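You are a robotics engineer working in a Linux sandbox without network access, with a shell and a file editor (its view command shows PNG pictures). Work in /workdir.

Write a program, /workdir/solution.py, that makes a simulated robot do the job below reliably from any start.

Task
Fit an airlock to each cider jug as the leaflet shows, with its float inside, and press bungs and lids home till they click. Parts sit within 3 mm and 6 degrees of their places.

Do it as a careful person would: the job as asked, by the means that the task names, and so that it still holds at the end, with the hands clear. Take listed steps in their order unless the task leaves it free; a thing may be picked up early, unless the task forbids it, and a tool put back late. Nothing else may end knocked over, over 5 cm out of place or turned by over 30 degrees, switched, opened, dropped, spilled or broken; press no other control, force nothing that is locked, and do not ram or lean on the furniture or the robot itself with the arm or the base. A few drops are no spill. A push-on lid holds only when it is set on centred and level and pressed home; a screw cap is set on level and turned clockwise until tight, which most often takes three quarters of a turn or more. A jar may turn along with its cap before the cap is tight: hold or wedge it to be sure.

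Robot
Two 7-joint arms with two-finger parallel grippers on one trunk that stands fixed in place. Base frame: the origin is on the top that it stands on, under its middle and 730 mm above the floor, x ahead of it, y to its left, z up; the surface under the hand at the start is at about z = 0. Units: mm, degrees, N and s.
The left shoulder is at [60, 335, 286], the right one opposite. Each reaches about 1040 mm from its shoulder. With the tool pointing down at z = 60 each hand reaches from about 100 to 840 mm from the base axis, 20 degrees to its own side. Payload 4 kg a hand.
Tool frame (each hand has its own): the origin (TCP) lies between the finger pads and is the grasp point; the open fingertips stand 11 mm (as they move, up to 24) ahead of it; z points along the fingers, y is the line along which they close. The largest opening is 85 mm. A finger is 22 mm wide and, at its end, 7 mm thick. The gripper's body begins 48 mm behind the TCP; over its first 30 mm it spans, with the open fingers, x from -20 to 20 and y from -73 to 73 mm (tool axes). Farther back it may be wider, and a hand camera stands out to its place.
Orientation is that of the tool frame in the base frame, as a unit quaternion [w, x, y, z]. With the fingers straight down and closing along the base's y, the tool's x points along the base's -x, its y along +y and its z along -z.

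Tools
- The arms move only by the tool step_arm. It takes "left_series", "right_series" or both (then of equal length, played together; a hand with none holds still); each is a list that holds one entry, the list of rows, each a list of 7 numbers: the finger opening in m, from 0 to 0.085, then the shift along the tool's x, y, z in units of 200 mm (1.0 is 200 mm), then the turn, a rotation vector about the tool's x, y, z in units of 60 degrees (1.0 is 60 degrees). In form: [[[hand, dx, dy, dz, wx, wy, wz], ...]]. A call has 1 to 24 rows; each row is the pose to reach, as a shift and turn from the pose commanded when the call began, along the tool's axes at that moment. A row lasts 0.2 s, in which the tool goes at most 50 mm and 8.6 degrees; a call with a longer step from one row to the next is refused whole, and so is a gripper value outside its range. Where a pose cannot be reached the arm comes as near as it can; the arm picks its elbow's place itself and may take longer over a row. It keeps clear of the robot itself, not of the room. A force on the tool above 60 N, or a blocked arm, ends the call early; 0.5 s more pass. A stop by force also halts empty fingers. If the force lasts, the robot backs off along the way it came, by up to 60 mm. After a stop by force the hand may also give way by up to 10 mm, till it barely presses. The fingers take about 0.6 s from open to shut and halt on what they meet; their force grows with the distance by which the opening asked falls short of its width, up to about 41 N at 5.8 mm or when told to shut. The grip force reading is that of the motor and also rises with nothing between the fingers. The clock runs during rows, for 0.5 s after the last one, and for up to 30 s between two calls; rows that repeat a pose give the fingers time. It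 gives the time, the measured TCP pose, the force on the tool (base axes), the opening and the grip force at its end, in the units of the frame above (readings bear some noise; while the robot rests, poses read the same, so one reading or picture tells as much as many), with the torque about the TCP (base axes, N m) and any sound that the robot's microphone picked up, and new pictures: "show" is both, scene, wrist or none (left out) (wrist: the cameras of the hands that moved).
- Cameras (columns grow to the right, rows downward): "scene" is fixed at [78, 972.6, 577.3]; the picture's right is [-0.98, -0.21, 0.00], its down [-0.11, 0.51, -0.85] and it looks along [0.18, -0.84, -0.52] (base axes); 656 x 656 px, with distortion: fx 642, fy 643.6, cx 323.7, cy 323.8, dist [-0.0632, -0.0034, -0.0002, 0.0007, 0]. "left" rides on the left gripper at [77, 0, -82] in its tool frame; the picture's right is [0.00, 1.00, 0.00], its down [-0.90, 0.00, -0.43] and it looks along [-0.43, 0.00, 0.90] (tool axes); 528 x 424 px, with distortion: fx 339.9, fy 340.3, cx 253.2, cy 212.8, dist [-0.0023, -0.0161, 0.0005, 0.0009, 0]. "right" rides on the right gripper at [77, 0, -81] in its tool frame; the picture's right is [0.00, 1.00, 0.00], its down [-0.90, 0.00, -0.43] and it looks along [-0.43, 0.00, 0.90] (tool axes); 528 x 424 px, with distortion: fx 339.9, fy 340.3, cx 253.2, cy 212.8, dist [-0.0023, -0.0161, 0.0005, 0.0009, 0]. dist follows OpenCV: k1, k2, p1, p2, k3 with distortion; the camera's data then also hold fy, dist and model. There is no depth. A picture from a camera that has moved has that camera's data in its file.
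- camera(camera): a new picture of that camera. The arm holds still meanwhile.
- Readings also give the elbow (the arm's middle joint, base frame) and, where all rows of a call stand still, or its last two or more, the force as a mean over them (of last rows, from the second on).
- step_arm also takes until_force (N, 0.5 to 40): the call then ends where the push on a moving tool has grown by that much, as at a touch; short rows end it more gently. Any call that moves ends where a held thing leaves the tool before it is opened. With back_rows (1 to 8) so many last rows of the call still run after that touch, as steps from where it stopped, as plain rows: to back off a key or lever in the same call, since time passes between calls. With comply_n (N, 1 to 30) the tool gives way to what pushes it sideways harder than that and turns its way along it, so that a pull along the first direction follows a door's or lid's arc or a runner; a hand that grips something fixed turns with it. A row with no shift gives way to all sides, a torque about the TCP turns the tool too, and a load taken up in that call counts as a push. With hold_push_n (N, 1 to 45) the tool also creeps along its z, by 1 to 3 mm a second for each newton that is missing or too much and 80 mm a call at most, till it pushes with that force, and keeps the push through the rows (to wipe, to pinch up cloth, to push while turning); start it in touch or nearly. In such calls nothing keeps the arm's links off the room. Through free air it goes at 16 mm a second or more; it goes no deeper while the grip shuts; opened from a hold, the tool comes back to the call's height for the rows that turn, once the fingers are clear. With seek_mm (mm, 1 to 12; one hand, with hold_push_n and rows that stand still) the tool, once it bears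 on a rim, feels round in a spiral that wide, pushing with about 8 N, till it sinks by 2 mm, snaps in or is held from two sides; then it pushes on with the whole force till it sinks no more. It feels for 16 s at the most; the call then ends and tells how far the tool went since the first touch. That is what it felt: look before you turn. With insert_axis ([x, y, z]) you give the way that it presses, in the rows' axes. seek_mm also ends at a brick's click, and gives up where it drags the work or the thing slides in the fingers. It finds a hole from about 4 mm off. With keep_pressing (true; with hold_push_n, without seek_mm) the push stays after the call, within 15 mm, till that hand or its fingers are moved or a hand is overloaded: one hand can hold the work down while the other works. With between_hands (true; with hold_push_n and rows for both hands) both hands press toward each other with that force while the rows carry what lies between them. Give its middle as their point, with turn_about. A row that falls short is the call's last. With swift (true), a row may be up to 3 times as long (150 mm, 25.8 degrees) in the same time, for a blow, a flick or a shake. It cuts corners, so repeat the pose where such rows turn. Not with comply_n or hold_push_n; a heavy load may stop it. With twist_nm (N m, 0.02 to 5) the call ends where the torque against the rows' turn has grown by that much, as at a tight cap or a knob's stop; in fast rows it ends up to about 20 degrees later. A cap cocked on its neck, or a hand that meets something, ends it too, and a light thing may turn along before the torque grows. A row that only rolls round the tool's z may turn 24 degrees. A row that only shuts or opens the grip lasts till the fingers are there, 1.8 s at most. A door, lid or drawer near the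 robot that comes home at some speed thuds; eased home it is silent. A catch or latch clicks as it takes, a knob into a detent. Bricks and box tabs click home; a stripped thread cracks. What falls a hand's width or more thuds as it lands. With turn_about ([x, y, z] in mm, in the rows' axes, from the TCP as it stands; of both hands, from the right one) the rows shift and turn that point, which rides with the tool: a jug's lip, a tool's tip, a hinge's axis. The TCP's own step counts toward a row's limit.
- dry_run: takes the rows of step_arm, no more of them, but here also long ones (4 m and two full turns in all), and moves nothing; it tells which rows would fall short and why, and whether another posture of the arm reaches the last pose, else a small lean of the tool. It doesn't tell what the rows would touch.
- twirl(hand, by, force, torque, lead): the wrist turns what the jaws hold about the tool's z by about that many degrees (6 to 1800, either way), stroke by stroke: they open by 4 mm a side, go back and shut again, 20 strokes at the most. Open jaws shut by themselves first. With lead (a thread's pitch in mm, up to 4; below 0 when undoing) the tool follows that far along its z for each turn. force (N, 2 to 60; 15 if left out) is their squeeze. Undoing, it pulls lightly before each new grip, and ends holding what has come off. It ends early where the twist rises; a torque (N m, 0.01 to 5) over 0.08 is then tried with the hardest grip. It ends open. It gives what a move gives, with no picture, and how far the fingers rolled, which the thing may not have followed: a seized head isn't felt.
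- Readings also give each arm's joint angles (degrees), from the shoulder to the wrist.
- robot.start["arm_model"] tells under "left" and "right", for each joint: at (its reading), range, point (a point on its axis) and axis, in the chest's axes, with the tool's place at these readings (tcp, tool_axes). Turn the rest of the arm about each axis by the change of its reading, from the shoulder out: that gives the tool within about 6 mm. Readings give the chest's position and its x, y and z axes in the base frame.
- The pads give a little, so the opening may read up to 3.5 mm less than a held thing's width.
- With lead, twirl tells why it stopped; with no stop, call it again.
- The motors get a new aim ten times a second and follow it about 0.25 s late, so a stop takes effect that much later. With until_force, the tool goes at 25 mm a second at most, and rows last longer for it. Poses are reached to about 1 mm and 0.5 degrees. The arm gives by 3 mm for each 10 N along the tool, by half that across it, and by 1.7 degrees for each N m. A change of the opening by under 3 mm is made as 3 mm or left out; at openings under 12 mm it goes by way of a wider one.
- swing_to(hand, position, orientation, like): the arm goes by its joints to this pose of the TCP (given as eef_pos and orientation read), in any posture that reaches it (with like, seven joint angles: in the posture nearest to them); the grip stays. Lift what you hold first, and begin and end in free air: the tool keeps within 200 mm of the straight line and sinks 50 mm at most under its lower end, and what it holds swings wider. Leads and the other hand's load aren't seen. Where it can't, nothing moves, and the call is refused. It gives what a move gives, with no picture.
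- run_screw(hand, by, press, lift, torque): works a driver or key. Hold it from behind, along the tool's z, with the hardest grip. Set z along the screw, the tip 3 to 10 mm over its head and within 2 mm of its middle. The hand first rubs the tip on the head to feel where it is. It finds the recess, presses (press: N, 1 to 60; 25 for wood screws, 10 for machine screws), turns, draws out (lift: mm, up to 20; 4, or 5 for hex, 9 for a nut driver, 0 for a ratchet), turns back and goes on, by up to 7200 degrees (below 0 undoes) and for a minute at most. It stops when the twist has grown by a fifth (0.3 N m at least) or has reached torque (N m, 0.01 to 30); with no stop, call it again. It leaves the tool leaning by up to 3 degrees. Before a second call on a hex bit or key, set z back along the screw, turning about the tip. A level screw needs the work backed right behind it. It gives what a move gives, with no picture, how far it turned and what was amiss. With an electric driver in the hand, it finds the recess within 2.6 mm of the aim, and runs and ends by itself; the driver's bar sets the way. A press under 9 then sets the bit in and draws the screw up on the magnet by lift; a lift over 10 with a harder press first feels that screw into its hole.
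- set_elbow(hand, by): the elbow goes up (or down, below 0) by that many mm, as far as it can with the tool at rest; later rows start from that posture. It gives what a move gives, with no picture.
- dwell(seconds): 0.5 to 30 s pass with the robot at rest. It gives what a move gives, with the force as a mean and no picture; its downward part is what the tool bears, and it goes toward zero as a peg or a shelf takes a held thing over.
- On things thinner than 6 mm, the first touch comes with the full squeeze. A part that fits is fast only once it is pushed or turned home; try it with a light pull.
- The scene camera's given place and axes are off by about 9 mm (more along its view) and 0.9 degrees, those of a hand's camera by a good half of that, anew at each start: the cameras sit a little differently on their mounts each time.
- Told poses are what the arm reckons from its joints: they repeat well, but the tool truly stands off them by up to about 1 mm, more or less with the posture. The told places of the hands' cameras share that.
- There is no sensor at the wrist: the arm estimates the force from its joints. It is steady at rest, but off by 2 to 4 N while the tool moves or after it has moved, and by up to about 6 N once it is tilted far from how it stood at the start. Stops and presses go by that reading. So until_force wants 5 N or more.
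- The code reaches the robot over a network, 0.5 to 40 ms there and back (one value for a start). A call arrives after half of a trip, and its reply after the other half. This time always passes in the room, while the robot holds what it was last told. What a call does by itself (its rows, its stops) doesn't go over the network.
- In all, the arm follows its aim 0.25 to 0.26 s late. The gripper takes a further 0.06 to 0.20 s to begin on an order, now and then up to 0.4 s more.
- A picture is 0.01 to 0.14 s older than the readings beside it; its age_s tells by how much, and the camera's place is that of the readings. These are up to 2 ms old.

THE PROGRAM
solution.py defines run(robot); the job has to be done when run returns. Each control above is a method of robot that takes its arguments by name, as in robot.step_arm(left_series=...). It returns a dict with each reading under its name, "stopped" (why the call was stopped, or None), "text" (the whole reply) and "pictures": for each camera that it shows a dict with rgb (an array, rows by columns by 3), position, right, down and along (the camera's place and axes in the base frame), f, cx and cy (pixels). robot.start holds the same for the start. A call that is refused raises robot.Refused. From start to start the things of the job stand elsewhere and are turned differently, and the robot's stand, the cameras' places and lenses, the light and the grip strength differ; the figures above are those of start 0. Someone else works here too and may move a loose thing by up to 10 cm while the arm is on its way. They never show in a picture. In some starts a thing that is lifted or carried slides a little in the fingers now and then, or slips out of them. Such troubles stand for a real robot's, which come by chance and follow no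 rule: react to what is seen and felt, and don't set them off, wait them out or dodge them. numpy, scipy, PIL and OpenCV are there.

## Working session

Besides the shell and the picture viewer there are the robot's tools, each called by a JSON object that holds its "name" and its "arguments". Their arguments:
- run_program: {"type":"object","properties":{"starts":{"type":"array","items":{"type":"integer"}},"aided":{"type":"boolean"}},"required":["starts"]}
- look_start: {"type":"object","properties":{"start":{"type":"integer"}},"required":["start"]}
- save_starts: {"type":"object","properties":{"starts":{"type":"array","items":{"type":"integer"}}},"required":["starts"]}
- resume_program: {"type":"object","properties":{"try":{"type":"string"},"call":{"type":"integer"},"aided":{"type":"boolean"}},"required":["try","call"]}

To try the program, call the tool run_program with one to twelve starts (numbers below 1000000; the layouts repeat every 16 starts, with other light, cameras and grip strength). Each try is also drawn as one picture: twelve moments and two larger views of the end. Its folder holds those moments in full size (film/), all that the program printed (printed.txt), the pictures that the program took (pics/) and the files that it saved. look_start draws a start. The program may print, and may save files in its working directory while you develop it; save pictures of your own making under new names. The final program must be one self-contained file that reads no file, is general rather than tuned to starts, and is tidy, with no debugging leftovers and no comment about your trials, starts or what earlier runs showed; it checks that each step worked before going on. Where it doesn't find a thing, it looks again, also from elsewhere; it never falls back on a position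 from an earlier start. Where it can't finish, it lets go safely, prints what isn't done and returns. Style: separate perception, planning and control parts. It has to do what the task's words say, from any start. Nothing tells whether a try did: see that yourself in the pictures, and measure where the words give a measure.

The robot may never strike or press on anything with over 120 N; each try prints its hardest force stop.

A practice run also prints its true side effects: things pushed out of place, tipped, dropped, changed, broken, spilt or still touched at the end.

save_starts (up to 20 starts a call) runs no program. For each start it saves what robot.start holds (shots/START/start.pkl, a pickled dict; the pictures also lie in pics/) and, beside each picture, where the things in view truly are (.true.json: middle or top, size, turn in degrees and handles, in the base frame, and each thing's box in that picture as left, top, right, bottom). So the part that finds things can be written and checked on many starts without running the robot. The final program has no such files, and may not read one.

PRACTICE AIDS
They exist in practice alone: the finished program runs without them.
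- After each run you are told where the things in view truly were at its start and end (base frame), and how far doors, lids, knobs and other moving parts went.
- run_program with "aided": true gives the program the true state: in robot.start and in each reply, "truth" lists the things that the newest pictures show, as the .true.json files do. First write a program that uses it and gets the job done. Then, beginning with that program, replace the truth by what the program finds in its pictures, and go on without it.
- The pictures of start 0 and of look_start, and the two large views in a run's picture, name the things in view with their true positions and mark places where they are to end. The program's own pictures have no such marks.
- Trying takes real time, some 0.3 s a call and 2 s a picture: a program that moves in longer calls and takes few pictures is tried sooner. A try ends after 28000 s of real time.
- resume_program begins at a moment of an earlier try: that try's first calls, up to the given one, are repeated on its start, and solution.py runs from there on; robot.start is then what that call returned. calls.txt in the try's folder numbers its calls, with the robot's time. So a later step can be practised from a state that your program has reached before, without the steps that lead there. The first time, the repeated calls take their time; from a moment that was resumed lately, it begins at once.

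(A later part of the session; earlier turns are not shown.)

```bash
cd /workdir && sed -n 330,624p dev/src/40_planning.py
```

```text
    """Two tool poses near the hover that show the mouth, past the fingers and their load."""
    rim = mouth + ring(17, 0, spacing=7).points
    across = unit(hover.R[:, 1] * vec(1, 1, 0))
    tools = [hover.shifted(a * across + b * np.cross(across, Z) + c * Z)
             for a, b, c in product((-65, -35, 0, 35, 65), (-110, -75, -45, 0, 45, 75, 110),
                                    (0, 35, 70))]

    def sight(tool):
        return (tool @ CAMERA_MOUNT).p - mouth

    def cost(tool):
        hand = [solid.grown(2).placed(tool) for solid in (*finger_solids(opening), *room.load)]
        return (3 * (1 - in_sight(rim, tool, hand).mean()) + length(sight(tool)) / 200
                + angle_between(sight(tool), Z) / 150 + length(tool.p - hover.p) / 500)

    options = choices(room, tools, opening, cost)
    first = cheapest(options, lambda option: room.crowding([option.tool, hover], opening),
                     lambda option: room.access(option.tool, opening))
    if first is None:
        return []
    second = cheapest([option for option in options
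                       if angle_between(sight(option.tool), sight(first.tool)) > 20],
                      lambda option: room.crowding([first.tool, option.tool, hover], opening))
    return [option.tool for option in (first, second) if option]


# ======================================================================================
# Planning: grasps, and how each part gets to its jug
# ======================================================================================

@dataclass(frozen=True)
class Handling:
    """How a kind of part is taken and set in."""
    from_top: tuple     # how far the pads may reach along it, from its top
    from_foot: tuple    # and from its foot
    mouth_z: float      # the height of the opening that it goes into
    finger_z: float     # the lowest that the fingers may go there
    loose: float        # how far above its seat it rests until it is pressed home; 0 if it isn't
    play: float         # the step in which it is tried to one side when it doesn't go in
    squeeze: float      # how far under its width the fingers are sent


HANDLING = {BUNG: Handling((11.5, 18), (12,), NECK_Z, NECK_Z + 2.0, 1.0, 2.0, 6.5),
            BODY: Handling((28, 40, 52), (26, 56), 165.0, 172.0, 0.0, 2.0, 4.0),
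            FLOAT: Handling((11, 16, 22), (13, 19), 223.0, 225.0, 0.0, 2.0, 4.0),
            LID: Handling((10.5,), (10.5,), 223.0, 205.0, 1.0, 0.7, 4.0)}
LEANS = (0, 10, -10, 20, -20, 30, -30, 45, -45, 60, -60, 75, -75, 82, -82, 90, -90)
BACK_OFF = 65.0
HOVER = 25.0
RELEASE_GAP = 10.0


@dataclass(frozen=True, eq=False)
class Grasp:
    cost: float
    tool: Pose      # in the part's frame
    width: float

    @property
    def is_lengthwise(self):
        return abs(self.tool.R[2, 1]) > 0.5

    @property
    def lean(self):
        """The angle to the part's top; below 0 where the camera would hang under the hand."""
        return float(np.degrees(np.arctan2(self.tool.R[2, 0], -self.tool.R[2, 2])))


@cache
def pinches_across(shape, from_top):
    """Grasps across a part, with the hand coming from one end and leaning by up to a right angle."""
    heights = np.arange(0.25, shape.height, 0.5)
    radii = np.interp(heights, *np.array(shape.profile).T[::-1])
    end = Pose(shape.height * Z) if from_top else Pose(ZERO, rotation(180 * Y))
    reaches = HANDLING[shape].from_top if from_top else HANDLING[shape].from_foot
    found = []
    for (rank, reach), lean in product(enumerate(reaches), LEANS):
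        radius = radii[np.abs(heights - end.p[2]) < reach].max()
        tip, turn = fingertip(2 * radius), rotation(lean * Y) @ FINGERS_DOWN
        for depth in (3, 7) if lean else (7,):
            pinch = depth * -turn[2, 2] + PAD_HALF_WIDTH * abs(turn[2, 0]) - reach
            tool = end @ Pose(pinch * Z - (tip - depth) * turn[:, 2], turn)
            axis = tool.inner(np.outer(heights[radii > radius - 0.3], Z))
            contact = 0.5 * np.sum((np.abs(axis[:, 0]) < PAD_HALF_WIDTH - 1.5)
                                   & (axis[:, 2] < tip - 1.5))
            if contact >= 4:
                found.append(Grasp(0.1 * bool(lean) + 0.01 * abs(lean) + 0.15 * rank
                                   + 0.07 * max(0, 8 - contact) + 0.03 * (7 - depth),
                                   tool, 2 * radius))
    return sorted(found, key=lambda grasp: grasp.cost)


@cache
def pinches_of_ends(shape):
    """Grasps along a part; if it is too long for the hand, along its wide end, past its stem."""
    width, beside = shape.height, -2.0
    if width > WIDE_OPEN - 20:
        width, beside = 2 * shape.solids[0].half[2], shape.solids[1].half[0] + 2.5
    tcp = vec(beside + fingertip(width), 0, shape.height - width / 2)
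    return [Grasp(2.0 + abs(aside) / 20, Pose(tcp + aside * Y, axes_along(-X, Y)), width)
            for aside in (0, 5, -5)]


def backed_off(tool):
    return tool.shifted(-BACK_OFF * tool.z)


def lifted(tool, part):
    """Where the tool goes after a grasp: an upright part may stand in a hole."""
    return tool.shifted(BACK_OFF * Z) if part.pose.z[2] > 0.98 else backed_off(tool)


def plan_pick(room, part, grasp, steepest=65):
    """The best of the turns about the part at which this grasp can be made."""
    frame = Pose(part.pose.p, axes_along(part.pose.z, Z if abs(part.pose.z[2]) < 0.99 else X))
    tools = [pose @ grasp.tool for pose in spun(frame, 15 if abs(frame.z[2]) > 0.5 else 7.5)]
    if grasp.is_lengthwise:
        tools += [tool @ Pose(ZERO, rotation(180 * Z)) for tool in tools]
    tools = [tool for tool in tools if angle_between(tool.z, -Z) <= steepest]
    options = choices(room, tools, grasp.width + 18,
                      lambda tool: 0.8 * (angle_between(tool.z, -Z) / steepest) ** 2)
    options += [replace(option, cost=option.cost + 0.2, opening=grasp.width + 8)
                for option in options]
    around, loaded = room.among(part.solids), room.carrying(held_solids(part.model, grasp))
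    return cheapest(
        options,
        lambda o: around.crowding([o.tool, backed_off(o.tool)], o.opening),
        lambda o: 0.3 * room.crowding([o.tool, lifted(o.tool, part)], grasp.width),
        lambda o: around.access(backed_off(o.tool), o.opening),
        lambda o: loaded.access(lifted(o.tool, part), grasp.width))


def held_solids(shape, grasp):
    return Thing(shape, grasp.tool.inverse()).solids


def release_height(shape, grasp):
    """How low the part's foot can be brought in its seat while it is held like this."""
    pads = np.array([(x, 0, fingertip(grasp.width) - back)
                     for x in (-PAD_HALF_WIDTH, PAD_HALF_WIDTH) for back in (0, 20)])
    handling = HANDLING[shape]
    return max(SEAT_Z[shape] + handling.loose,
               handling.finger_z - grasp.tool.outer(pads)[:, 2].min())


def hover_over(release, shape, grasp):
    """The tool's pose that holds the part a little above the mouth of its seat."""
    return release.shifted((HANDLING[shape].mouth_z + HOVER - release_height(shape, grasp)) * Z)


def plan_place(room, seat, grasp):
    """The best of the turns about a seat at which the part can be let go there."""
    shape = seat.model
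    foot_z = release_height(shape, grasp)
    if foot_z > HANDLING[shape].mouth_z - 3 or grasp.is_lengthwise or not -40 < grasp.lean < 100:
        return None
    frame = Pose(vec(*seat.pose.p[:2], foot_z), seat.pose.R)
    options = choices(room, [pose @ grasp.tool for pose in spun(frame)], grasp.width + RELEASE_GAP)
    loaded = room.carrying(held_solids(shape, grasp))
    return cheapest(
        options,
        lambda o: room.crowding([o.tool, o.tool.shifted(BACK_OFF * Z)], o.opening, at=frame.p),
        lambda o: loaded.access(hover_over(o.tool, shape, grasp), grasp.width))


@dataclass(frozen=True, eq=False)
class Errand:
    """A part to fetch: with which arm and grasp, and for which jug."""
    cost: float
    part: Thing
    side: str
    grasp: Grasp
    jug: int


class Errands:
    """The ways in which the parts of one shape can get to the open jugs.

    room_for(side, part) gives an arm's room, without that part.
    """

    def __init__(self, world, shape, room_for):
        self.shape, self.parts, self.jugs = shape, world.loose_parts(shape), world.open_jugs(shape)
        room = cache(room_for)
        self.pick = cache(lambda side, part, grasp: plan_pick(room(side, part), part, grasp))
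        self.place = cache(lambda side, jug, grasp: plan_place(room(side, None),
                                                               world.seated(shape, jug), grasp))

    def best(self, part, jug, grasps, extra, *costs):
        return cheapest([Errand(grasp.cost + extra, part, side, grasp, jug)
                         for grasp, side in product(grasps, SIDES)],
                        *costs, lambda e: cost_of(self.pick(e.side, e.part, e.grasp)),
                        indifference=0.15)

    def direct(self, part, jug):
        """The hand that picks the part up sets it in."""
        return self.best(part, jug, pinches_across(self.shape, True), 0,
                         lambda e: cost_of(self.place(e.side, e.jug, e.grasp)))

    def roundabout(self, part, jug):
        """The part is taken as it can be, to be handed over or laid in the open."""
        by_foot = [*pinches_across(self.shape, False), *pinches_of_ends(self.shape)]
        return min(self.best(part, jug, by_foot, 5 + (jug == 0)),
                   self.best(part, jug, pinches_across(self.shape, True), 7), key=cost_of)

    def is_handy(self, part):
        return any(self.direct(part, jug) for jug in self.jugs)

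    def first(self):
        """The next errand, chosen so that the other parts are left jugs that suit them."""
        table = {pair: self.direct(*pair) or self.roundabout(*pair)
                 for pair in product(self.parts, self.jugs)}
        rounds = [[table[pair] for pair in zip(self.parts, order)]
                  for order in permutations(self.jugs)]
        easiest = min(rounds, key=lambda errands: sum(min(cost_of(e), 50) for e in errands))
        return min(easiest, key=cost_of)


def placing_grasps(room, seats):
    """The best few grasps with which this arm could set a part into one of the seats."""
    return [grasp for grasp in pinches_across(seats[0].model, True)[:12]
            if any(plan_place(room, seat, grasp) for seat in seats)]


def plan_taking(room, part, grasps):
    """The first of the grasps with which a part can be taken from the other hand, and the pick."""
    picks = ((grasp, plan_pick(room, part, grasp, steepest=120)) for grasp in grasps)
    return next(((grasp, pick) for grasp, pick in picks if pick), None)


def plan_offer(room, held, opening, taker_room, grasps):
    """Where to hold a part out so that the other hand can take it with one of the grasps."""
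    top = held.pose.outer((held.model.height + 10) * Z)
    if not grasps or clearance(top, hand_solids(opening)) < 8:
        return None
    s = SIDES[room.side]
    frames = [Pose(vec(380, y, 400), axes_along(leaning(tilt, yaw)))
              for y, tilt, yaw in product((0, 120 * s), (90, 50), (-90 * s, -115 * s))]
    tools = [pose @ held.pose.inverse() for frame in frames for pose in spun(frame, 30)]

    def taking_cost(option):
        taking = plan_taking(taker_room.among(option.posture.solids(opening)),
                             Thing(held.model, option.tool @ held.pose), grasps)
        return max(0.0, taking[0].cost + taking[1].cost - 1.5) if taking else np.inf

    return cheapest(choices(room, tools, opening),
                    lambda o: 0 if room.leads_out(o.posture, opening) else np.inf,
                    lambda o: room.crowding([o.tool, backed_off(o.tool)], opening), taking_cost)


def plan_press(room, seat):
    """The shut fingertips, straight down on the top of a part in its seat."""
    top = Pose(seat.pose.outer(seat.model.height * Z))
    tips = [Pose(ZERO, rotation(lean * Y) @ FINGERS_DOWN)
            @ Pose(-vec(-np.sign(lean) * PAD_HALF_WIDTH, 0, fingertip(0))) for lean in (0, 8, -8)]
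    return cheapest(
        choices(room, [pose @ tip for pose, tip in product(spun(top), tips)], 0.0,
                lambda tool: angle_between(tool.z, -Z) / 8),
        lambda o: room.crowding([o.tool.shifted(2 * Z), o.tool.shifted(40 * Z)], 0.0, at=top.p),
        lambda o: 0 if Posture.reaching(room.side, o.tool.shifted(-15 * Z)) else 2,
        lambda o: room.access(o.tool.shifted(HOVER * Z), 0.0))


def plan_set_down(room, held, opening, spots, is_handy):
    """The best of these spots, with the part just above it and tilted as it will come to rest.

    It is turned so that is_handy(part) holds, if that can be.
    """
    def awkwardness(turn):
        tilt = angle_between(turn @ held.pose.z, Z)
        return angle_between(turn[:, 2], -Z) / 120 + min(
            min(abs(tilt - rest) / 15, 2) + rest / 180 for rest in RESTING_TILTS[held.model])

    turns = [FINGERS_DOWN @ rotation(lean * Y) for lean in range(-60, 61, 2)]
    opened, empty = min(opening + RELEASE_GAP, WIDE_OPEN), room.carrying([])
    skin = np.vstack([hand_skin(round(opening))[0], room.load_skin])
    free = clearance(spots + 5 * Z, [*FIXTURES, *room.things])
    costs = np.maximum(0, 140 - free) / 40 + length(spots - vec(350, 0, 0)) / 700

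    def best_spot(yaw):
        options = []
        for i, turn in product(np.argsort(costs)[:50], (min(turns, key=awkwardness), FINGERS_DOWN)):
            tool = Pose(spots[i] + (1.5 - (skin @ turn[2]).min()) * Z, rotation(yaw * Z) @ turn)
            options += choices(room, [tool], opened, lambda tool: costs[i] + awkwardness(turn))
        return cheapest(options, lambda o: empty.crowding([o.tool, backed_off(o.tool)], opened),
                        lambda o: room.access(backed_off(o.tool), opening))

    return cheapest(filter(None, map(best_spot, range(0, 360, 45))),
                    lambda o: 0 if is_handy(Thing(held.model, o.tool @ held.pose)) else 2)


def search_pattern(step):
    """Offsets to try in turn: none, then a ring one step out, then one two steps out."""
    return [ZERO] + [radius * step * heading(yaw) for radius, yaws in (
        (1, (0, 180, 90, 270)), (1.5, (45, 225, 135, 315)), (2.2, (0, 180, 90, 270))) for yaw in yaws]
```

```bash
cd /workdir && cat dev/src/50_control.py dev/src/60_task.py
```

```text
# ======================================================================================
# Control: one arm
# ======================================================================================

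MOST_ROWS = 24
ROW_TURN = 7.0
STIFFNESS = 3.3     # N for each mm that the tool is sent into something
HARDEST_PRESS = 52.0


class Setback(Exception):
    """A step that didn't work. Its place, if any, is where things may have changed."""

    def __init__(self, reason, place=None):
        super().__init__(reason)
        self.place = place


class NoWay(Setback):
    """A pose to which no clear way was found."""


class Arm:
    def __init__(self, robot, side):
        self.robot, self.side = robot, side
        self.mount = CAMERA_MOUNT
        self.aim = WIDE_OPEN    # the opening asked for
        self.held = None        # a part, in the tool's frame
        self.clicks = 0
        self.read(robot.start)

    def read(self, reply):
        w, x, y, z = reply[f"{self.side}_orientation"]
        self.tool = Pose(vec(*reply[f"{self.side}_eef_pos"]),
                         Rotation.from_quat([x, y, z, w]).as_matrix())
        joints = vec(*reply[f"{self.side}_joint angles"])
        self.posture = replace(Posture.of(self.side, joints), tool=self.tool)
        self.force = vec(*reply[f"{self.side}_ft_force"])
        self.opening = min(reply[f"{self.side}_gripper_width"], WIDE_OPEN + 0.5)
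        self.grip_force = reply[f"{self.side}_finger_force"]
        self.clicks += any(sound in str(reply.get("heard")) for sound in ("snap", "click"))
        return reply

    @property
    def load(self):
        return self.held.solids if self.held else []

    @property
    def grasp(self):
        return Grasp(0.0, self.held.pose.inverse(), self.aim + HANDLING[self.held.model].squeeze)

    @property
    def solids(self):
        return self.posture.solids(self.opening) + [s.placed(self.tool) for s in self.load]

    def play(self, shift=ZERO, turn=ZERO, rows=1, **options):
        """One call: a shift and a turn, given in the base's axes, spread over so many rows."""
        whole = np.r_[shift @ self.tool.R / 200, turn @ self.tool.R / 60]
        series = [[float(v) for v in (self.aim / 1000, *whole * k / rows)] for k in range(1, rows + 1)]
        try:
            return self.read(self.robot.step_arm(**{f"{self.side}_series": [series]}, **options))
        except self.robot.Refused as refusal:
            raise Setback(f"a move was refused: {refusal}") from refusal

    def move(self, goal, pace=25.0, touch=None):
        """Go straight to a pose, by so many mm a row. True if a touch of this force ended it."""
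        options = {"until_force": touch} if touch else {}
        while True:
            shift, turn = goal.p - self.tool.p, rotvec_of(goal.R @ self.tool.R.T)
            rows = max(1, int(np.ceil(max(length(shift) / pace, length(turn) / ROW_TURN))))
            share = min(1.0, MOST_ROWS / rows)
            aim = self.tool.p + share * shift
            stopped = self.play(share * shift, share * turn, min(rows, MOST_ROWS), **options)["stopped"]
            if stopped and touch and "force" in stopped:
                return True
            if stopped or length(self.tool.p - aim) > 6:
                raise Setback(f"the {self.side} arm didn't get there: {stopped}", self.tool.p)
            if share == 1:
                return False

    def approach(self, goal, touch=9.0):
        """Go to a pose with care; the last bit takes out the error of the way there."""
        before = goal.shifted(7 * unit(self.tool.p - goal.p))
        return self.move(before, 5, touch) or self.move(goal, 2, touch)

    def swing(self, goal):
        """Go by the joints, in legs short enough that the arm keeps to the planned way."""
        start = self.posture
        legs = int(np.max(np.abs(goal.joints - start.joints) / vec(*[50] * 6, 130))) + 1
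        for leg in range(1, legs + 1):
            posture = start.towards(goal, leg / legs) if leg < legs else goal
            x, y, z, w = Rotation.from_matrix(posture.tool.R).as_quat().tolist()
            try:
                reply = self.read(self.robot.swing_to(
                    hand=self.side, position=posture.tool.p.tolist(), orientation=[w, x, y, z],
                    like=posture.joints.tolist()))
            except self.robot.Refused:
                self.move(posture.tool)
                continue
            if reply["stopped"]:
                raise Setback(f"the {self.side} arm was stopped: {reply['stopped']}", self.tool.p)

    def follow(self, route, goal):
        if route[0] is not self.posture:
            self.move(route[0].tool)
        for posture in route[1:]:
            self.swing(posture)
        if route[-1] is not goal:
            self.move(goal.tool)

    def set_opening(self, opening):
        opening = float(np.clip(opening, 0, WIDE_OPEN))
        if abs(opening - self.aim) > 1:
            self.aim = opening
            self.play(rows=2)

    def take(self, shape, grasp):
        self.set_opening(grasp.width - HANDLING[shape].squeeze)
        self.held = Thing(shape, grasp.tool.inverse())

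    def let_go(self):
        self.set_opening(self.grasp.width + RELEASE_GAP)
        self.held = None

    def look(self):
        picture = self.play(show="wrist")["pictures"][self.side]
        return View(picture, self.tool.p, self.opening, self.mount, self.load)

    def press(self, top):
        """Push down from this pose, harder and harder, until a click. True if there was one."""
        clicks, rest = self.clicks, self.force[2]
        if not self.move(top.shifted(-4 * Z), 1.2, touch=6):
            raise Setback("there was nothing to press", top.p)
        for _ in range(12):
            missing = HARDEST_PRESS - (self.force[2] - rest)
            if self.clicks > clicks or missing < 3 or self.tool.p[2] < top.p[2] - 6:
                break
            if self.play(-min(2.2, missing / STIFFNESS) * Z, rows=3)["stopped"]:
                break
        self.play((HOVER + max(0.0, self.force[2] - rest) / STIFFNESS) * Z, rows=8)
        return self.clicks > clicks


# ======================================================================================
# Control: both arms at work
# ======================================================================================

class Worker:
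    """The skills that the job is made of. Each checks its result, or raises a Setback."""

    def __init__(self, robot):
        self.arms = {side: Arm(robot, side) for side in SIDES}
        self.world = World()
        self.unpressed = []     # (shape, jug)
        self.bound_for = None   # the jug that the part in hand is for

    @property
    def holder(self):
        return next((arm for arm in self.arms.values() if arm.held), None)

    def room(self, side, but=None):
        """An arm's room, once the other arm is out of the way (unless that holds something)."""
        other = self.arms[OTHER[side]]
        return self.room_among(self.arms[side], but, other.solids if other.held
                               else parked(other.side).solids(WIDE_OPEN))

    def room_among(self, arm, but, solids):
        unseen = [] if self.world.is_known else [UNSEEN]
        return Room(arm.posture, self.world.solids(but) + unseen + solids, arm.load)

    def go(self, arm, tool):
        other = self.arms[OTHER[arm.side]]
        if not other.held:
            self.park(other)
        self.travel(arm, tool)

    def park(self, arm):
        if length(arm.tool.p - parked(arm.side).tool.p) > 10:
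            self.travel(arm, parked(arm.side).tool)

    def travel(self, arm, tool):
        """Straight there if that is near and clear; else up, over and down."""
        goal = Posture.reaching(arm.side, tool)
        for _ in range(3 if goal else 0):
            room = self.room_among(arm, None, self.arms[OTHER[arm.side]].solids)
            near = (length(tool.p - arm.tool.p) < 130
                    and np.abs(goal.joints - arm.posture.joints).max() < 30)
            if near and room.crowding([arm.tool, tool], arm.opening) < 0.4:
                arm.move(tool)
                return
            route = room.route(goal, arm.opening) or room.with_less_margin().route(goal, arm.opening)
            if route:
                arm.follow(route, goal)
                return
            if any(room.open_above(arm.posture, arm.opening)):
                break
            arm.move(arm.tool.shifted(20 * (Z - arm.tool.z)), touch=12)
        raise NoWay(f"the {arm.side} arm has no way to {tool.p.round()}")

    def views_from(self, arm, postures):
        views = []
        for posture in postures:
            with suppress(NoWay):
                self.go(arm, posture.tool)
                views.append(arm.look())
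        return views

    def survey(self):
        """Look over the whole table with both hands, and learn how their cameras sit."""
        everything = []
        for arm in reversed(self.arms.values()):
            views = self.views_from(arm, survey_postures(arm.side))
            arm.mount = calibrate(views)
            for view in views:
                view.mount = arm.mount
            everything += views
        self.world.update(everything)

    def look_at(self, point, distance, tilts, count):
        """Views of a point from several sides, by the hand that can take them best."""
        arms = [self.holder] if self.holder else self.arms.values()
        plans = {arm: plan_looks_around(self.room(arm.side), point, distance, tilts, arm.opening,
                                        count) for arm in arms}
        arm = max(plans, key=lambda arm: (len(plans[arm]), -length(arm.tool.p - point)))
        return self.views_from(arm, plans[arm])

    def look_around(self, place, close=False):
        """Take in what is now at a place of the table."""
        distance, tilts, half = (240, (25, 50), 110) if close else (380, (0, 20, 35), 240)
        world, holder = self.world, self.holder
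        height = floor_height(place, solids_of([*world.props.values(), *world.fitted_parts()]))
        views = self.look_at(vec(*place[:2], height + 20), distance, tilts, 4)
        if len(views) >= 2:
            world.update(views, place[0] + vec(-half, half), place[1] + vec(-half, half),
                         holder and holder.held.model)
        if close:
            world.note_inspected(place)

    def is_seated(self, shape, jug):
        """Look into a seat; a float shows only from nearly straight above."""
        top = self.world.seated(shape, jug).pose.outer(shape.height * Z)
        views = self.look_at(top, 190, (10,) if shape is FLOAT else (15, 30), 2)
        return bool(views and self.world.find_seated(shape, jug, views))

    def check_hold(self, arm, views):
        """Measure how the part lies in the fingers."""
        name = arm.held.model.name
        if arm.grip_force < 6:
            arm.let_go()
            raise Setback(f"the {name} isn't in the hand", arm.tool.p)
        seen = find_in_hand(arm.held, views)
        if seen is None:
            self.set_down(arm)
            raise Setback(f"the {name} lay askew in the hand", arm.tool.p)
        arm.held = seen

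    def grip(self, arm, part, grasp, pick, slack, screens):
        """Go to a part, look once more at how it lies, and close the fingers on it."""
        arm.set_opening(pick.opening)
        self.go(arm, backed_off(pick.tool))
        seen = refit(part, [arm.look()], slack, screens)
        if seen is None:
            raise Setback(f"the {part.model.name} isn't where it was", part.middle)
        tool = pick.tool.turned(turn_onto(part.pose.z, seen.pose.z), part.middle)
        tool = tool.shifted(seen.middle - part.middle)
        if arm.approach(tool) and length(arm.tool.p - tool.p) > 2.5:
            arm.move(backed_off(tool), 10)
            raise Setback(f"the hand met something on its way to the {part.model.name}", part.middle)
        arm.take(part.model, grasp)

    def fetch(self, shape):
        errands = Errands(self.world, shape, self.room)
        errand = errands.first()
        if errand is None:
            raise Setback(f"no {shape.name} can be taken", errands.parts[0].middle)
        arm, part = self.arms[errand.side], errand.part
        pick = errands.pick(arm.side, part, errand.grasp)
        tilt = 0.0 if abs(part.pose.z[2]) > 0.999 else 1.5
        self.grip(arm, part, errand.grasp, pick, (2.5, 2.5, 0.3, tilt, tilt, 3),
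                  self.world.solids(but=part))
        self.world.loose.remove(part)
        self.bound_for = errand.jug
        arm.move(lifted(arm.tool, part), 8)
        self.check_hold(arm, [arm.look()])

    def deliver(self, arm):
        """Set the held part in; where the grasp doesn't allow it, arrange for another one."""
        shape, room = arm.held.model, self.room(arm.side).carrying([])
        jugs = sorted(self.world.open_jugs(shape), key=lambda jug: jug != self.bound_for)
        for jug in jugs:
            place = plan_place(room, self.world.seated(shape, jug), arm.grasp)
            if place:
                self.set_in(arm, jug, place.tool)
                return
        taker = self.arms[OTHER[arm.side]]
        taker_room = self.room_among(taker, None, [])
        grasps = placing_grasps(taker_room, [self.world.seated(shape, jug) for jug in jugs])
        offer = plan_offer(room.carrying(arm.load), arm.held, arm.opening, taker_room, grasps)
        if offer:
            self.hand_over(arm, offer.tool, taker, grasps)
        else:
            self.set_down(arm)

    def hand_over(self, giver, offer, taker, grasps):
        self.go(giver, offer)
        self.check_hold(giver, [giver.look()])
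        part = Thing(giver.held.model, giver.tool @ giver.held.pose)
        giver_solids = giver.posture.solids(giver.opening)
        taking = plan_taking(self.room_among(taker, None, giver_solids), part, grasps)
        try:
            if taking is None:
                raise Setback("the other hand can't reach the part")
            self.grip(taker, part, *taking, (2, 2, 2, 1.5, 1.5, 1.5), giver_solids)
            if taker.grip_force < 6:
                taker.let_go()
                taker.move(backed_off(taker.tool), 10)
                raise Setback("the other hand didn't get hold of the part")
        except Setback:
            if giver.grip_force >= 6:
                self.set_down(giver)
            raise
        giver.let_go()
        giver.move(backed_off(giver.tool), 8)
        self.check_hold(taker, [taker.look()])

    def set_down(self, arm):
        """Lay the held part on a free spot of the table."""
        afterwards = Errands(self.world, arm.held.model, lambda side, part: Room(
            parked(side), self.world.solids() + parked(OTHER[side]).solids(WIDE_OPEN)))
        spot = plan_set_down(self.room(arm.side), arm.held, arm.opening,
                             self.world.table_spots(), afterwards.is_handy)
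        if spot is None:
            raise Setback("there is no free spot on the table")
        self.go(arm, backed_off(spot.tool))
        arm.approach(spot.tool)
        if not arm.move(spot.tool.shifted(-7 * Z), 1.0, touch=6):
            arm.move(backed_off(spot.tool), 10)
            raise Setback("the table wasn't felt", spot.tool.p)
        arm.move(arm.tool.shifted(1.5 * Z))
        part = Thing(arm.held.model, arm.tool @ arm.held.pose)
        arm.let_go()
        arm.move(backed_off(arm.tool), 10)
        self.world.loose.append(part)

    def close_looks(self, arm, hover, point):
        tools = plan_close_looks(self.room(arm.side), hover, point, arm.opening)
        views = []
        for tool in tools or [hover]:
            if views:
                arm.move(tool)
            else:
                self.go(arm, tool)
            views.append(arm.look())
        return views

    def set_in(self, arm, jug, release):
        shape = arm.held.model
        handling, nominal = HANDLING[shape], self.world.seated(shape, jug).pose.p
        mouth = vec(*nominal[:2], handling.mouth_z)
        hover = hover_over(release, shape, arm.grasp)
        views = self.close_looks(arm, hover, mouth)
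        self.check_hold(arm, views)
        seat = self.world.find_seat(shape, jug, views)
        if seat is None:
            seat = self.world.find_seat(shape, jug, self.look_at(mouth, 220, (15, 30), 2))
            if seat is None:
                raise Setback("the jug isn't where it was", nominal)
            self.go(arm, hover)
            self.check_hold(arm, [arm.look()])
        clicks = arm.clicks
        self.lower(arm, release, seat)
        arm.let_go()
        arm.move(arm.tool.shifted(BACK_OFF * Z), 8)
        if not self.is_seated(shape, jug):
            raise Setback(f"the {shape.name} isn't in its seat", nominal)
        self.note_fitted(shape, jug, clicked=arm.clicks > clicks)

    def note_fitted(self, shape, jug, clicked=False):
        self.world.fitted.append((shape, jug))
        if HANDLING[shape].loose and not clicked:
            self.unpressed.append((shape, jug))

    def lower(self, arm, release, seat):
        """Bring the held part down into its seat, trying to the sides where it lands on a rim."""
        shape = arm.held.model
        handling = HANDLING[shape]
        upright = turn_onto((release @ arm.held.pose).z, Z) @ release.R
        home = Pose(seat - upright @ arm.held.pose.p, upright)
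        mouth = handling.mouth_z - SEAT_Z[shape]
        deepest = release_height(shape, arm.grasp) - SEAT_Z[shape]
        aim = deepest - 1.5 * (deepest <= handling.loose)
        arm.move(home.shifted((mouth + HOVER) * Z))
        for offset in search_pattern(handling.play):
            if arm.approach(home.shifted(offset + (mouth + 3) * Z)):
                break
            arm.move(home.shifted(offset + aim * Z), 0.6 if shape is LID else 1.5, touch=6)
            height = arm.tool.p[2] - home.p[2]
            if deepest + 2 < height < mouth - 4 and shape is not FLOAT:
                arm.move(home.shifted(offset + aim * Z), 1.5, touch=16)
                height = arm.tool.p[2] - home.p[2]
            if height < deepest + 2.5:
                return
            arm.move(home.shifted(offset + (mouth + 10) * Z), 5)
        arm.move(home.shifted((mouth + HOVER) * Z), 8)
        raise Setback(f"the {shape.name} didn't go in")

    def press_home(self, shape, jug):
        seat = self.world.seated(shape, jug)
        press = min((plan_press(self.room(side), seat) for side in SIDES), key=cost_of)
        if press is None:
            raise Setback(f"no hand can press the {shape.name}")
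        arm = self.arms[press.posture.side]
        arm.set_opening(0)
        self.go(arm, press.tool.shifted(HOVER * Z))
        arm.move(press.tool.shifted(6 * Z), 5, touch=9)
        if not arm.press(press.tool):
            raise Setback(f"the {shape.name} didn't click", seat.pose.p)
        self.unpressed.remove((shape, jug))
# ======================================================================================
# The task
# ======================================================================================

SEARCH_SPOTS = [vec(x, y, 0) for y in range(-500, 751, 250) for x in (200, 450)]
MOST_STEPS = 30
MOST_SETBACKS = 10


def search(worker, is_found, near):
    """Look over the table spot by spot, the nearest first, till what is missing is found."""
    for spot in sorted(SEARCH_SPOTS, key=lambda spot: length((spot - near)[:2])):
        if is_found():
            break
        worker.look_around(spot)
    return is_found()


def advance(worker, shape, last_seen):
    """Take the next step towards giving each jug a part of this shape. False if there is none."""
    world = worker.world
    unclear = [part for part in world.loose_parts(shape) if not part.inspected
               and (part.pose.z[2] < 0.98 or part.score < SURE_SUPPORT)]
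    if worker.holder:
        worker.deliver(worker.holder)
    elif worker.unpressed:
        worker.press_home(*worker.unpressed[0])
    elif unclear:
        worker.look_around(unclear[0].middle, close=True)
    elif world.loose_parts(shape):
        worker.fetch(shape)
    else:
        return search(worker, lambda: bool(world.loose_parts(shape)), last_seen)
    return True


def recover(worker, shape, place):
    """After a setback: find out what the hands hold, and what is now at its place."""
    world = worker.world
    for arm in worker.arms.values():
        arm.play()
        if arm.held and arm.grip_force < 6:
            arm.let_go()
    if place is not None:
        for jug in world.open_jugs(shape):
            near = length((world.seated(shape, jug).pose.p - place)[:2]) < 50
            if near and not worker.holder and worker.is_seated(shape, jug):
                worker.note_fitted(shape, jug)
                return
        worker.look_around(place)


def fit_all(worker, shape):
    """One step of the leaflet: a part of this shape for each jug. True if that was done."""
    world, trouble, setbacks = worker.world, None, 0
    last_seen = world.props["carrier"].pose.p
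    for _ in range(MOST_STEPS):
        if not world.open_jugs(shape) and not worker.unpressed:
            return True
        try:
            if trouble:
                place, trouble = trouble.place, None
                recover(worker, shape, place)
            elif not advance(worker, shape, last_seen):
                print(f"No further {shape.name} was found.")
                return False
        except Setback as setback:
            print(f"Setback: {setback}.")
            trouble, setbacks = setback, setbacks + 1
            last_seen = last_seen if setback.place is None else setback.place
            if setbacks > MOST_SETBACKS:
                return False
    return False


def stand_clear(worker):
    """Lay down what a hand still holds, and take both arms out of the way."""
    for arm in sorted(worker.arms.values(), key=lambda arm: arm.held is None):
        try:
            if arm.held:
                worker.set_down(arm)
            worker.park(arm)
        except Setback as setback:
            print(f"The {arm.side} arm stays where it is: {setback}.")


def report(worker):
    missing = [f"{len(worker.world.open_jugs(shape))} x {shape.name}" for shape in ORDER
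               if worker.world.open_jugs(shape)]
    missing += [f"the click of a {shape.name}" for shape, _ in worker.unpressed]
    print(f"Not done: {', '.join(missing)}." if missing else "All three airlocks are fitted.")


def run(robot):
    worker = Worker(robot)
    world = worker.world
    try:
        worker.survey()
        if search(worker, lambda: world.is_known, vec(350, 200, 0)):
            for shape in ORDER:
                if not fit_all(worker, shape):
                    break
    except Setback as setback:
        print(f"Setback: {setback}.")
    stand_clear(worker)
    report(worker)
```

```bash
cd /workdir && cat dev/src/90_dev.py dev/sub.py dev/build.py dev/t17.py dev/runlog.py dev/load.py
```

```text
# ---------------- dev tail (never in the final file) ----------------
import pickle as _pk, time as _tm, traceback as _tb
np.set_printoptions(precision=1, suppress=True, linewidth=220)
_NAMES={'bung':'bored bung','body':'airlock body','float':'airlock float','lid':'airlock lid','carrier':'cider carrier'}
_S=dict(t=0,truth=[],calls=0,views=[],events=[],cpu=0)
_F=open('log.txt','w'); _print=print
def print(*a,**k):
    _print(*a,file=_F,flush=True)
    if not str(a[0]).startswith(('[',' ')): _print('%d'%_S['t'],*[str(x)[:700] for x in a])
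def _log(*a): print('[%5.1f #%d v%d]'%(_S['t'],_S['calls'],len(_S['views'])-1),*a)
def _true(name,p,axis=None):
    T=[t for t in _S['truth'] if t['name']==_NAMES[name]]
    if not T: return ''
    t=min(T,key=lambda t:length(p-vec(*t['centre']))); d=p-vec(*t['centre'])
    return 'err %s tilt %s'%(d,t['tilt']) if length(d)<25 else 'true? %s t%s'%(t['centre'],t['tilt'])
def _desc(t): return 'None' if t is None else '%s %s t%.1f s%.2f %s'%(t.model.name,t.middle,angle_between(t.pose.z,Z),t.score,_true(t.model.name,t.middle))
def _wrap(owner,name,after=None,before=None):
    g=globals(); f=g[name] if owner is None else getattr(owner,name)
    def w(*a,**k):
        if before: before(*a,**k)
        r=f(*a,**k)
        if after: after(r,*a,**k)
        return r
    if owner is None: g[name]=w
    else: setattr(owner,name,w)
def _read(r,arm,reply):
    _S['t']=reply['time']; _S['calls']+=reply is not arm.robot.start; _S['arm']=arm
    if reply.get('truth'): _S['truth']=reply['truth']
    if reply.get('pictures') and reply is not arm.robot.start: _S['pic']=reply['pictures'].get(arm.side)
    if reply.get('heard'): _log('   heard',reply['heard'],'f',arm.force)
    if reply.get('stopped'): _log('   stopped',reply['stopped'][:(52 if 'as much as was asked' in reply['stopped'] else 400)],arm.tool.p,'f',arm.force,'w',arm.opening,arm.grip_force)
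_wrap(Arm,'read',_read)
def _look(v,arm):
    pic=dict(_S['pic']); pic['rgb']=cv2.imencode('.png',np.asarray(pic['rgb']))[1].tobytes()
    v.n=len(_S['views'])
    _S['views'].append(dict(pic=pic,p=arm.tool.p,w=arm.opening,side=arm.side,truth=_S['truth'],t=_S['t'],held=arm.held and (arm.held.model.name,arm.held.pose.p,arm.held.pose.R)))
_wrap(Arm,'look',_look)
def _swing(r,arm,goal):
    if length(arm.posture.elbow-goal.elbow)>25: _log('   POSTURE',goal.joints,arm.posture.joints)
_wrap(Arm,'swing',_swing)
def _pack(t): return t and (t.model.name,t.pose.p,t.pose.R,t.score)
def _state(w): return dict(props=[_pack(t) for t in w.props.values()],loose=[_pack(t) for t in w.loose],fitted=[(s.name,j) for s,j in w.fitted])
def _ev(kind,views,**k): _S['events'].append(dict(kind=kind,views=[v.n for v in views],world=_state(_S['worker'].world),**k))
def _upd(r,w,views,*a):
    _log('update props',{n:(t.pose.p[:2].round().tolist(),round(t.score,2)) for n,t in w.props.items()})
    print('     ',' | '.join('%s %s t%d %.2f'%(t.model.name,t.middle.round().astype(int),angle_between(t.pose.z,Z),t.score) for t in w.loose))
_wrap(World,'update',_upd,lambda w,views,*a:_ev('update',views,xy=a[:2]))
_refit0=refit
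def refit(part,views,slack,screens,limit=5.0):
    r=_refit0(part,views,slack,screens,limit)
    seen=r or best_fit(part.model,[part.pose],views,slack,6,pivot=part.model.middle,screens=screens)
    if r or seen.score>0.1: _log('   refit','' if r else 'FAIL',_desc(seen),'moved',seen.middle-part.middle,'col %.2f'%colour_share(seen,views,screens))
    _ev('refit',views,part=_pack(part),slack=slack,seen=_pack(seen),ok=bool(r)); return r
def _inhand(r,held,views):
    if r is None: _log('   inhand FAIL')
    else:
        tool=views[-1].tool; t=Thing(r.model,tool@r.pose)
        _log('   inhand s%.2f'%r.score,'d',r.middle-held.middle,'turn %.1f'%angle_between(r.pose.z,held.pose.z),'tilt %.1f'%angle_between(t.pose.z,Z),_true(r.model.name,t.middle),'w',views[-1].opening,_S['arm'].grip_force)
    _ev('inhand',views,part=_pack(held),seen=_pack(r))
_wrap(None,'find_in_hand',_inhand)
_wrap(World,'find_seat',lambda r,w,sh,jug,views:_log('   seat',r,'vs nominal',r is not None and r-w.seated(sh,jug).pose.p))
def _errand(e,E):
    if e: p=E.pick(e.side,e.part,e.grasp); _log('ERRAND',e.part.model.name,e.part.middle,'t%d'%angle_between(e.part.pose.z,Z),e.side,'jug',e.jug,'cost %.2f lean %d tilt %d open+%d'%(e.cost,round(e.grasp.lean),angle_between(p.tool.z,-Z),p.opening-e.grasp.width),p.posture.joints.round())
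_wrap(Errands,'first',_errand)
for _n in ('hand_over','set_down'): _wrap(Worker,_n,None,lambda *a,_n=_n:_log(_n.upper()))
_wrap(Worker,'look_around',None,lambda w,place,close=False:_log('LOOK AROUND',place,close))
_bf0=best_fit
def best_fit(model,*a,**k):
    r=_bf0(model,*a,**k)
    if model is TUBE: _log('   tube %.2f'%r.score)
    return r
_wrap(Worker,'lower',lambda r,w,arm,release,seat:_log('   lowered: foot',(arm.tool@arm.held.pose).p-seat,'f',arm.force,arm.posture.joints.round()))
_wrap(Arm,'press',lambda r,arm,top:_log('   pressed',arm.side,r,'top',top.p))
def _verdict(robot):
    T=_S['truth']
    if not T: return
    c=[t for t in T if t['name']=='cider carrier'][0]; C=Pose(vec(*c['centre'][:2],0),rotation(c['yaw']*Z)); ok=True; s=''
    for j in JUGS:
        for n,z in (('bung',152),('body',178),('float',191),('lid',220)):
            p=C.outer(vec(j,0,z)); t=min((t for t in T if t['name']==_NAMES[n]),key=lambda t:length(p-vec(*t['centre'])),default=None)
            d=vec(*t['centre'])-p if t else vec(99,99,99); good=t and length(d[:2])<2.6 and abs(d[2])<0.6 and t['tilt']<5; ok&=bool(good)
            s+=' %s%s:%.0f/%.0f/t%s'%('' if good else '!!',n[:2],length(d[:2]),d[2],t and t['tilt'])
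    print('VERDICT','OK' if ok else 'BAD '+' '.join(x for x in s.split() if '!!' in x)); print(' ',s)
_run0=run
_wrap(None,'fit_all',None,lambda w,sh: sh is LID and w.arms['left'].robot.camera(camera='scene'))
_W0=Worker.__init__
def _init(self,robot): _W0(self,robot); _S['worker']=self
Worker.__init__=_init
def run(robot):
    try: _run0(robot)
    except Exception: _tb.print_exc(); print(_tb.format_exc())
    finally:
        try: _verdict(robot)
        except Exception: print(_tb.format_exc())
        w=_S['worker']; _log('END cpu %.0f'%_tm.process_time())
        _pk.dump(dict(views=_S['views'],events=_S['events'],mounts={s:(a.mount.p,a.mount.R) for s,a in w.arms.items()}),open('log.pkl','wb'))
def sub(f,a,b,n=1):
    f='/workdir/dev/src/'+[x for x in __import__('os').listdir('/workdir/dev/src') if x.startswith(str(f))][0]
    s=open(f).read(); assert s.count(a)>=1,(f,a); assert n==0 or s.count(a)==1,('ambiguous',a); open(f,'w').write(s.replace(a,b))
def between(f,a,b,new):
    f='/workdir/dev/src/'+[x for x in __import__('os').listdir('/workdir/dev/src') if x.startswith(str(f))][0]
    s=open(f).read(); assert s.count(a)==1,(f,a); i=s.index(a); j=s.index(b,i) if b else len(s); open(f,'w').write(s[:i]+new+s[j:])
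import glob,sys
fs=sorted(glob.glob('/workdir/dev/src/[0-8]*.py'))
if len(sys.argv)>1: fs.append('/workdir/dev/src/90_dev.py')
fs+=sys.argv[2:]
open('/workdir/solution.py','w').write('\n\n'.join(open(f).read().strip('\n')+'\n' for f in fs))
exec(open('/workdir/dev/load.py').read())
for f in [SETS[int(a)] for a in sys.argv[1:]] or SETS:
    V,T=loadset(f); V=[v for v in V if v.tag=='survey']; t0=time.time()
    props=find_props(Plan(V,TABLE_X,TABLE_Y)); lf=props['leaflet']; tl=tpose(T,'airlock leaflet')
    print(f[-12:-8],len(props))
    P=Plan(V,TABLE_X,TABLE_Y); known=list(props.values())
    for sh in (BUNG,BODY,FLOAT,LID):
        t0=time.time(); parts=find_parts(sh,P,solids_of(known)); known+=parts[:3]; TT=[t for t in T if t['name']==NAMES[sh.name]]; s=''
        for p in parts[:6]:
            t=min(TT,key=lambda t:length(p.middle-t['centre'])); d=length(p.middle-t['centre'])
            s+=' | %.2f '%p.score+('e%.1f '%closed_top(p,V,solids_of(props.values())) if sh is FLOAT else '')+('OK %.1f t%d/%d'%(d,angle_between(p.pose.z,Z),t['tilt']) if d<5 else 'xx %s t%d'%(p.middle.round().astype(int),angle_between(p.pose.z,Z)))
        print('  %-5s %.0fs'%(sh.name,time.time()-t0),s)
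    pickle.dump([(t.model.name,t.pose.p,t.pose.R,t.score) for t in known],open(f.replace('log.pkl','things.pkl'),'wb'))
exec(open('/workdir/dev/load.py').read())
MODELS={m.name:m for m in (BUNG,BODY,FLOAT,LID,CARRIER,RACK,BOARD,BENCH,LEAFLET)}
def unpack(t): return t and Thing(MODELS[t[0]],Pose(t[1],t[2]),t[3])
class Run:
    def __init__(s,n):
        s.dir=sorted(glob.glob('/workdir/runs/%03d_*'%int(n)))[0] if '_' not in str(n) else '/workdir/runs/'+n
        s.D=pickle.load(open(s.dir+'/log.pkl','rb')); s.events=s.D['events']; s.M={k:Pose(*v) for k,v in s.D['mounts'].items()}; s.c={}
    def view(s,i):
        if i not in s.c:
            l=s.D['views'][i]; pic=dict(l['pic']); pic['rgb']=cv2.imdecode(np.frombuffer(pic['rgb'],'u1'),1)
            held=Thing(MODELS[l['held'][0]],Pose(*l['held'][1:])).solids if l['held'] else ()
            v=View(pic,l['p'],l['w'],s.M[l['side']],held); v.side=l['side']; v.truth=l['truth']; v.n=i; s.c[i]=v
        return s.c[i]
    def world(s,e):
        w=World(); W=e['world']; w.props={t[0]:unpack(t) for t in W['props']}; w.loose=[unpack(t) for t in W['loose']]; w.fitted=[(MODELS[n],j) for n,j in W['fitted']]; return w
def tile(ims,cols,out):
    h=max(i.shape[0] for i in ims); w=max(i.shape[1] for i in ims); rows=-(-len(ims)//cols)
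    A=np.zeros((rows*h,cols*w,3),'u1')
    for k,i in enumerate(ims): A[k//cols*h:k//cols*h+i.shape[0],k%cols*w:k%cols*w+i.shape[1]]=i
    cv2.imwrite(out,A)
def label(im,s): cv2.putText(im,s,(5,18),0,.55,(0,0,0),3); cv2.putText(im,s,(5,18),0,.55,(255,255,255),1); return im
import glob,pickle,sys,time
for _f in sorted(glob.glob('/workdir/dev/src/[0-8]*.py')): exec(compile(open(_f).read(),_f,'exec'))
sys.path.insert(0,'/workdir/dev')
from montage import montage
np.set_printoptions(precision=2,suppress=True,linewidth=200)
SETS=sorted(glob.glob('/workdir/runs/00[78]*/log.pkl'),key=lambda f:f.split('start')[1])
def mkview(l,mount=CAMERA_MOUNT):
    v=View(l['pic'],l['p'],l['w'],mount); v.side=l.get('side'); v.tag=l['tag']; return v
def overlay(view,items,centre,half=70,S=4,gamma=1,screens=()):
    u=view.project(np.asarray(centre,float)); x0,y0=int(u[0])-half,int(u[1])-half
    M=np.array([[S,0,-S*x0+S/2-.5],[0,S,-S*y0+S/2-.5]],float)
    im=cv2.warpAffine(view.rgb[...,::-1],M,(2*half*S,2*half*S),flags=cv2.INTER_CUBIC)
    if gamma!=1: im=(255*(im/255.)**gamma).astype('u1')
    for model,pose in items:
        c=visible_curves(model,pose,view,screens)
        for p,k in zip(view.project(c.points),c.look):
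            q=M@[*p,1]; cv2.circle(im,(int(q[0]*16),int(q[1]*16)),18,{0:(0,255,0),1:(255,0,255),-1:(255,255,0)}[int(k)],-1,cv2.LINE_AA,4)
    return im
import os
def loadset(f):
    D=pickle.load(open(f,'rb')); cf=f.replace('log.pkl','mount.pkl')
    if not os.path.exists(cf):
        M={s:calibrate([mkview(l) for l in D['log'] if l['side']==s and l['tag']=='survey']) for s in ('left','right')}
        pickle.dump({s:(m.p,m.R) for s,m in M.items()},open(cf,'wb'))
    M={s:Pose(*x) for s,x in pickle.load(open(cf,'rb')).items()}
    return [mkview(l,M[l['side']]) for l in D['log']],D['truth']
NAMES={'bung':'bored bung','body':'airlock body','float':'airlock float','lid':'airlock lid'}
def composite(V,pose,w,h,res,how='median'):
    ims=[]
    xs=(np.arange(int(w/res))+.5)*res-w/2; ys=(np.arange(int(h/res))+.5)*res-h/2
    P=pose.outer(np.stack([*np.meshgrid(xs,-ys),np.zeros((len(ys),len(xs)))],-1))
    for v in V:
        ok=v.shows(P); 
        if ok.mean()<.02: continue
        u=v.project(P).astype('f4'); im=cv2.remap(v.rgb,u[...,0],u[...,1],cv2.INTER_CUBIC).astype('f4'); im[~ok]=np.nan; ims.append(im)
    import warnings; warnings.simplefilter('ignore')
    im=np.nan_to_num((np.nanmedian if how=='median' else np.nanmean)(ims,0)).astype('u1')[...,::-1].copy()
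    return im
def ticks(im,w,h,res,step=10):
    for x in np.arange(-np.floor(w/2/step)*step,w/2,step):
        u=int((x+w/2)/res); L=3 if x%50 else 8; cv2.line(im,(u,im.shape[0]//2-L),(u,im.shape[0]//2+L),(0,255,0),1)
    for y in np.arange(-np.floor(h/2/step)*step,h/2,step):
        v=int((y+h/2)/res); L=3 if y%50 else 8; cv2.line(im,(im.shape[1]//2-L,v),(im.shape[1]//2+L,v),(0,255,0),1)
    return im
def tpose(T,name,z=0):
    t=[t for t in T if t['name']==name][0]; return Pose(vec(*t['centre'][:2],z),rotation(t['yaw']*Z))
```

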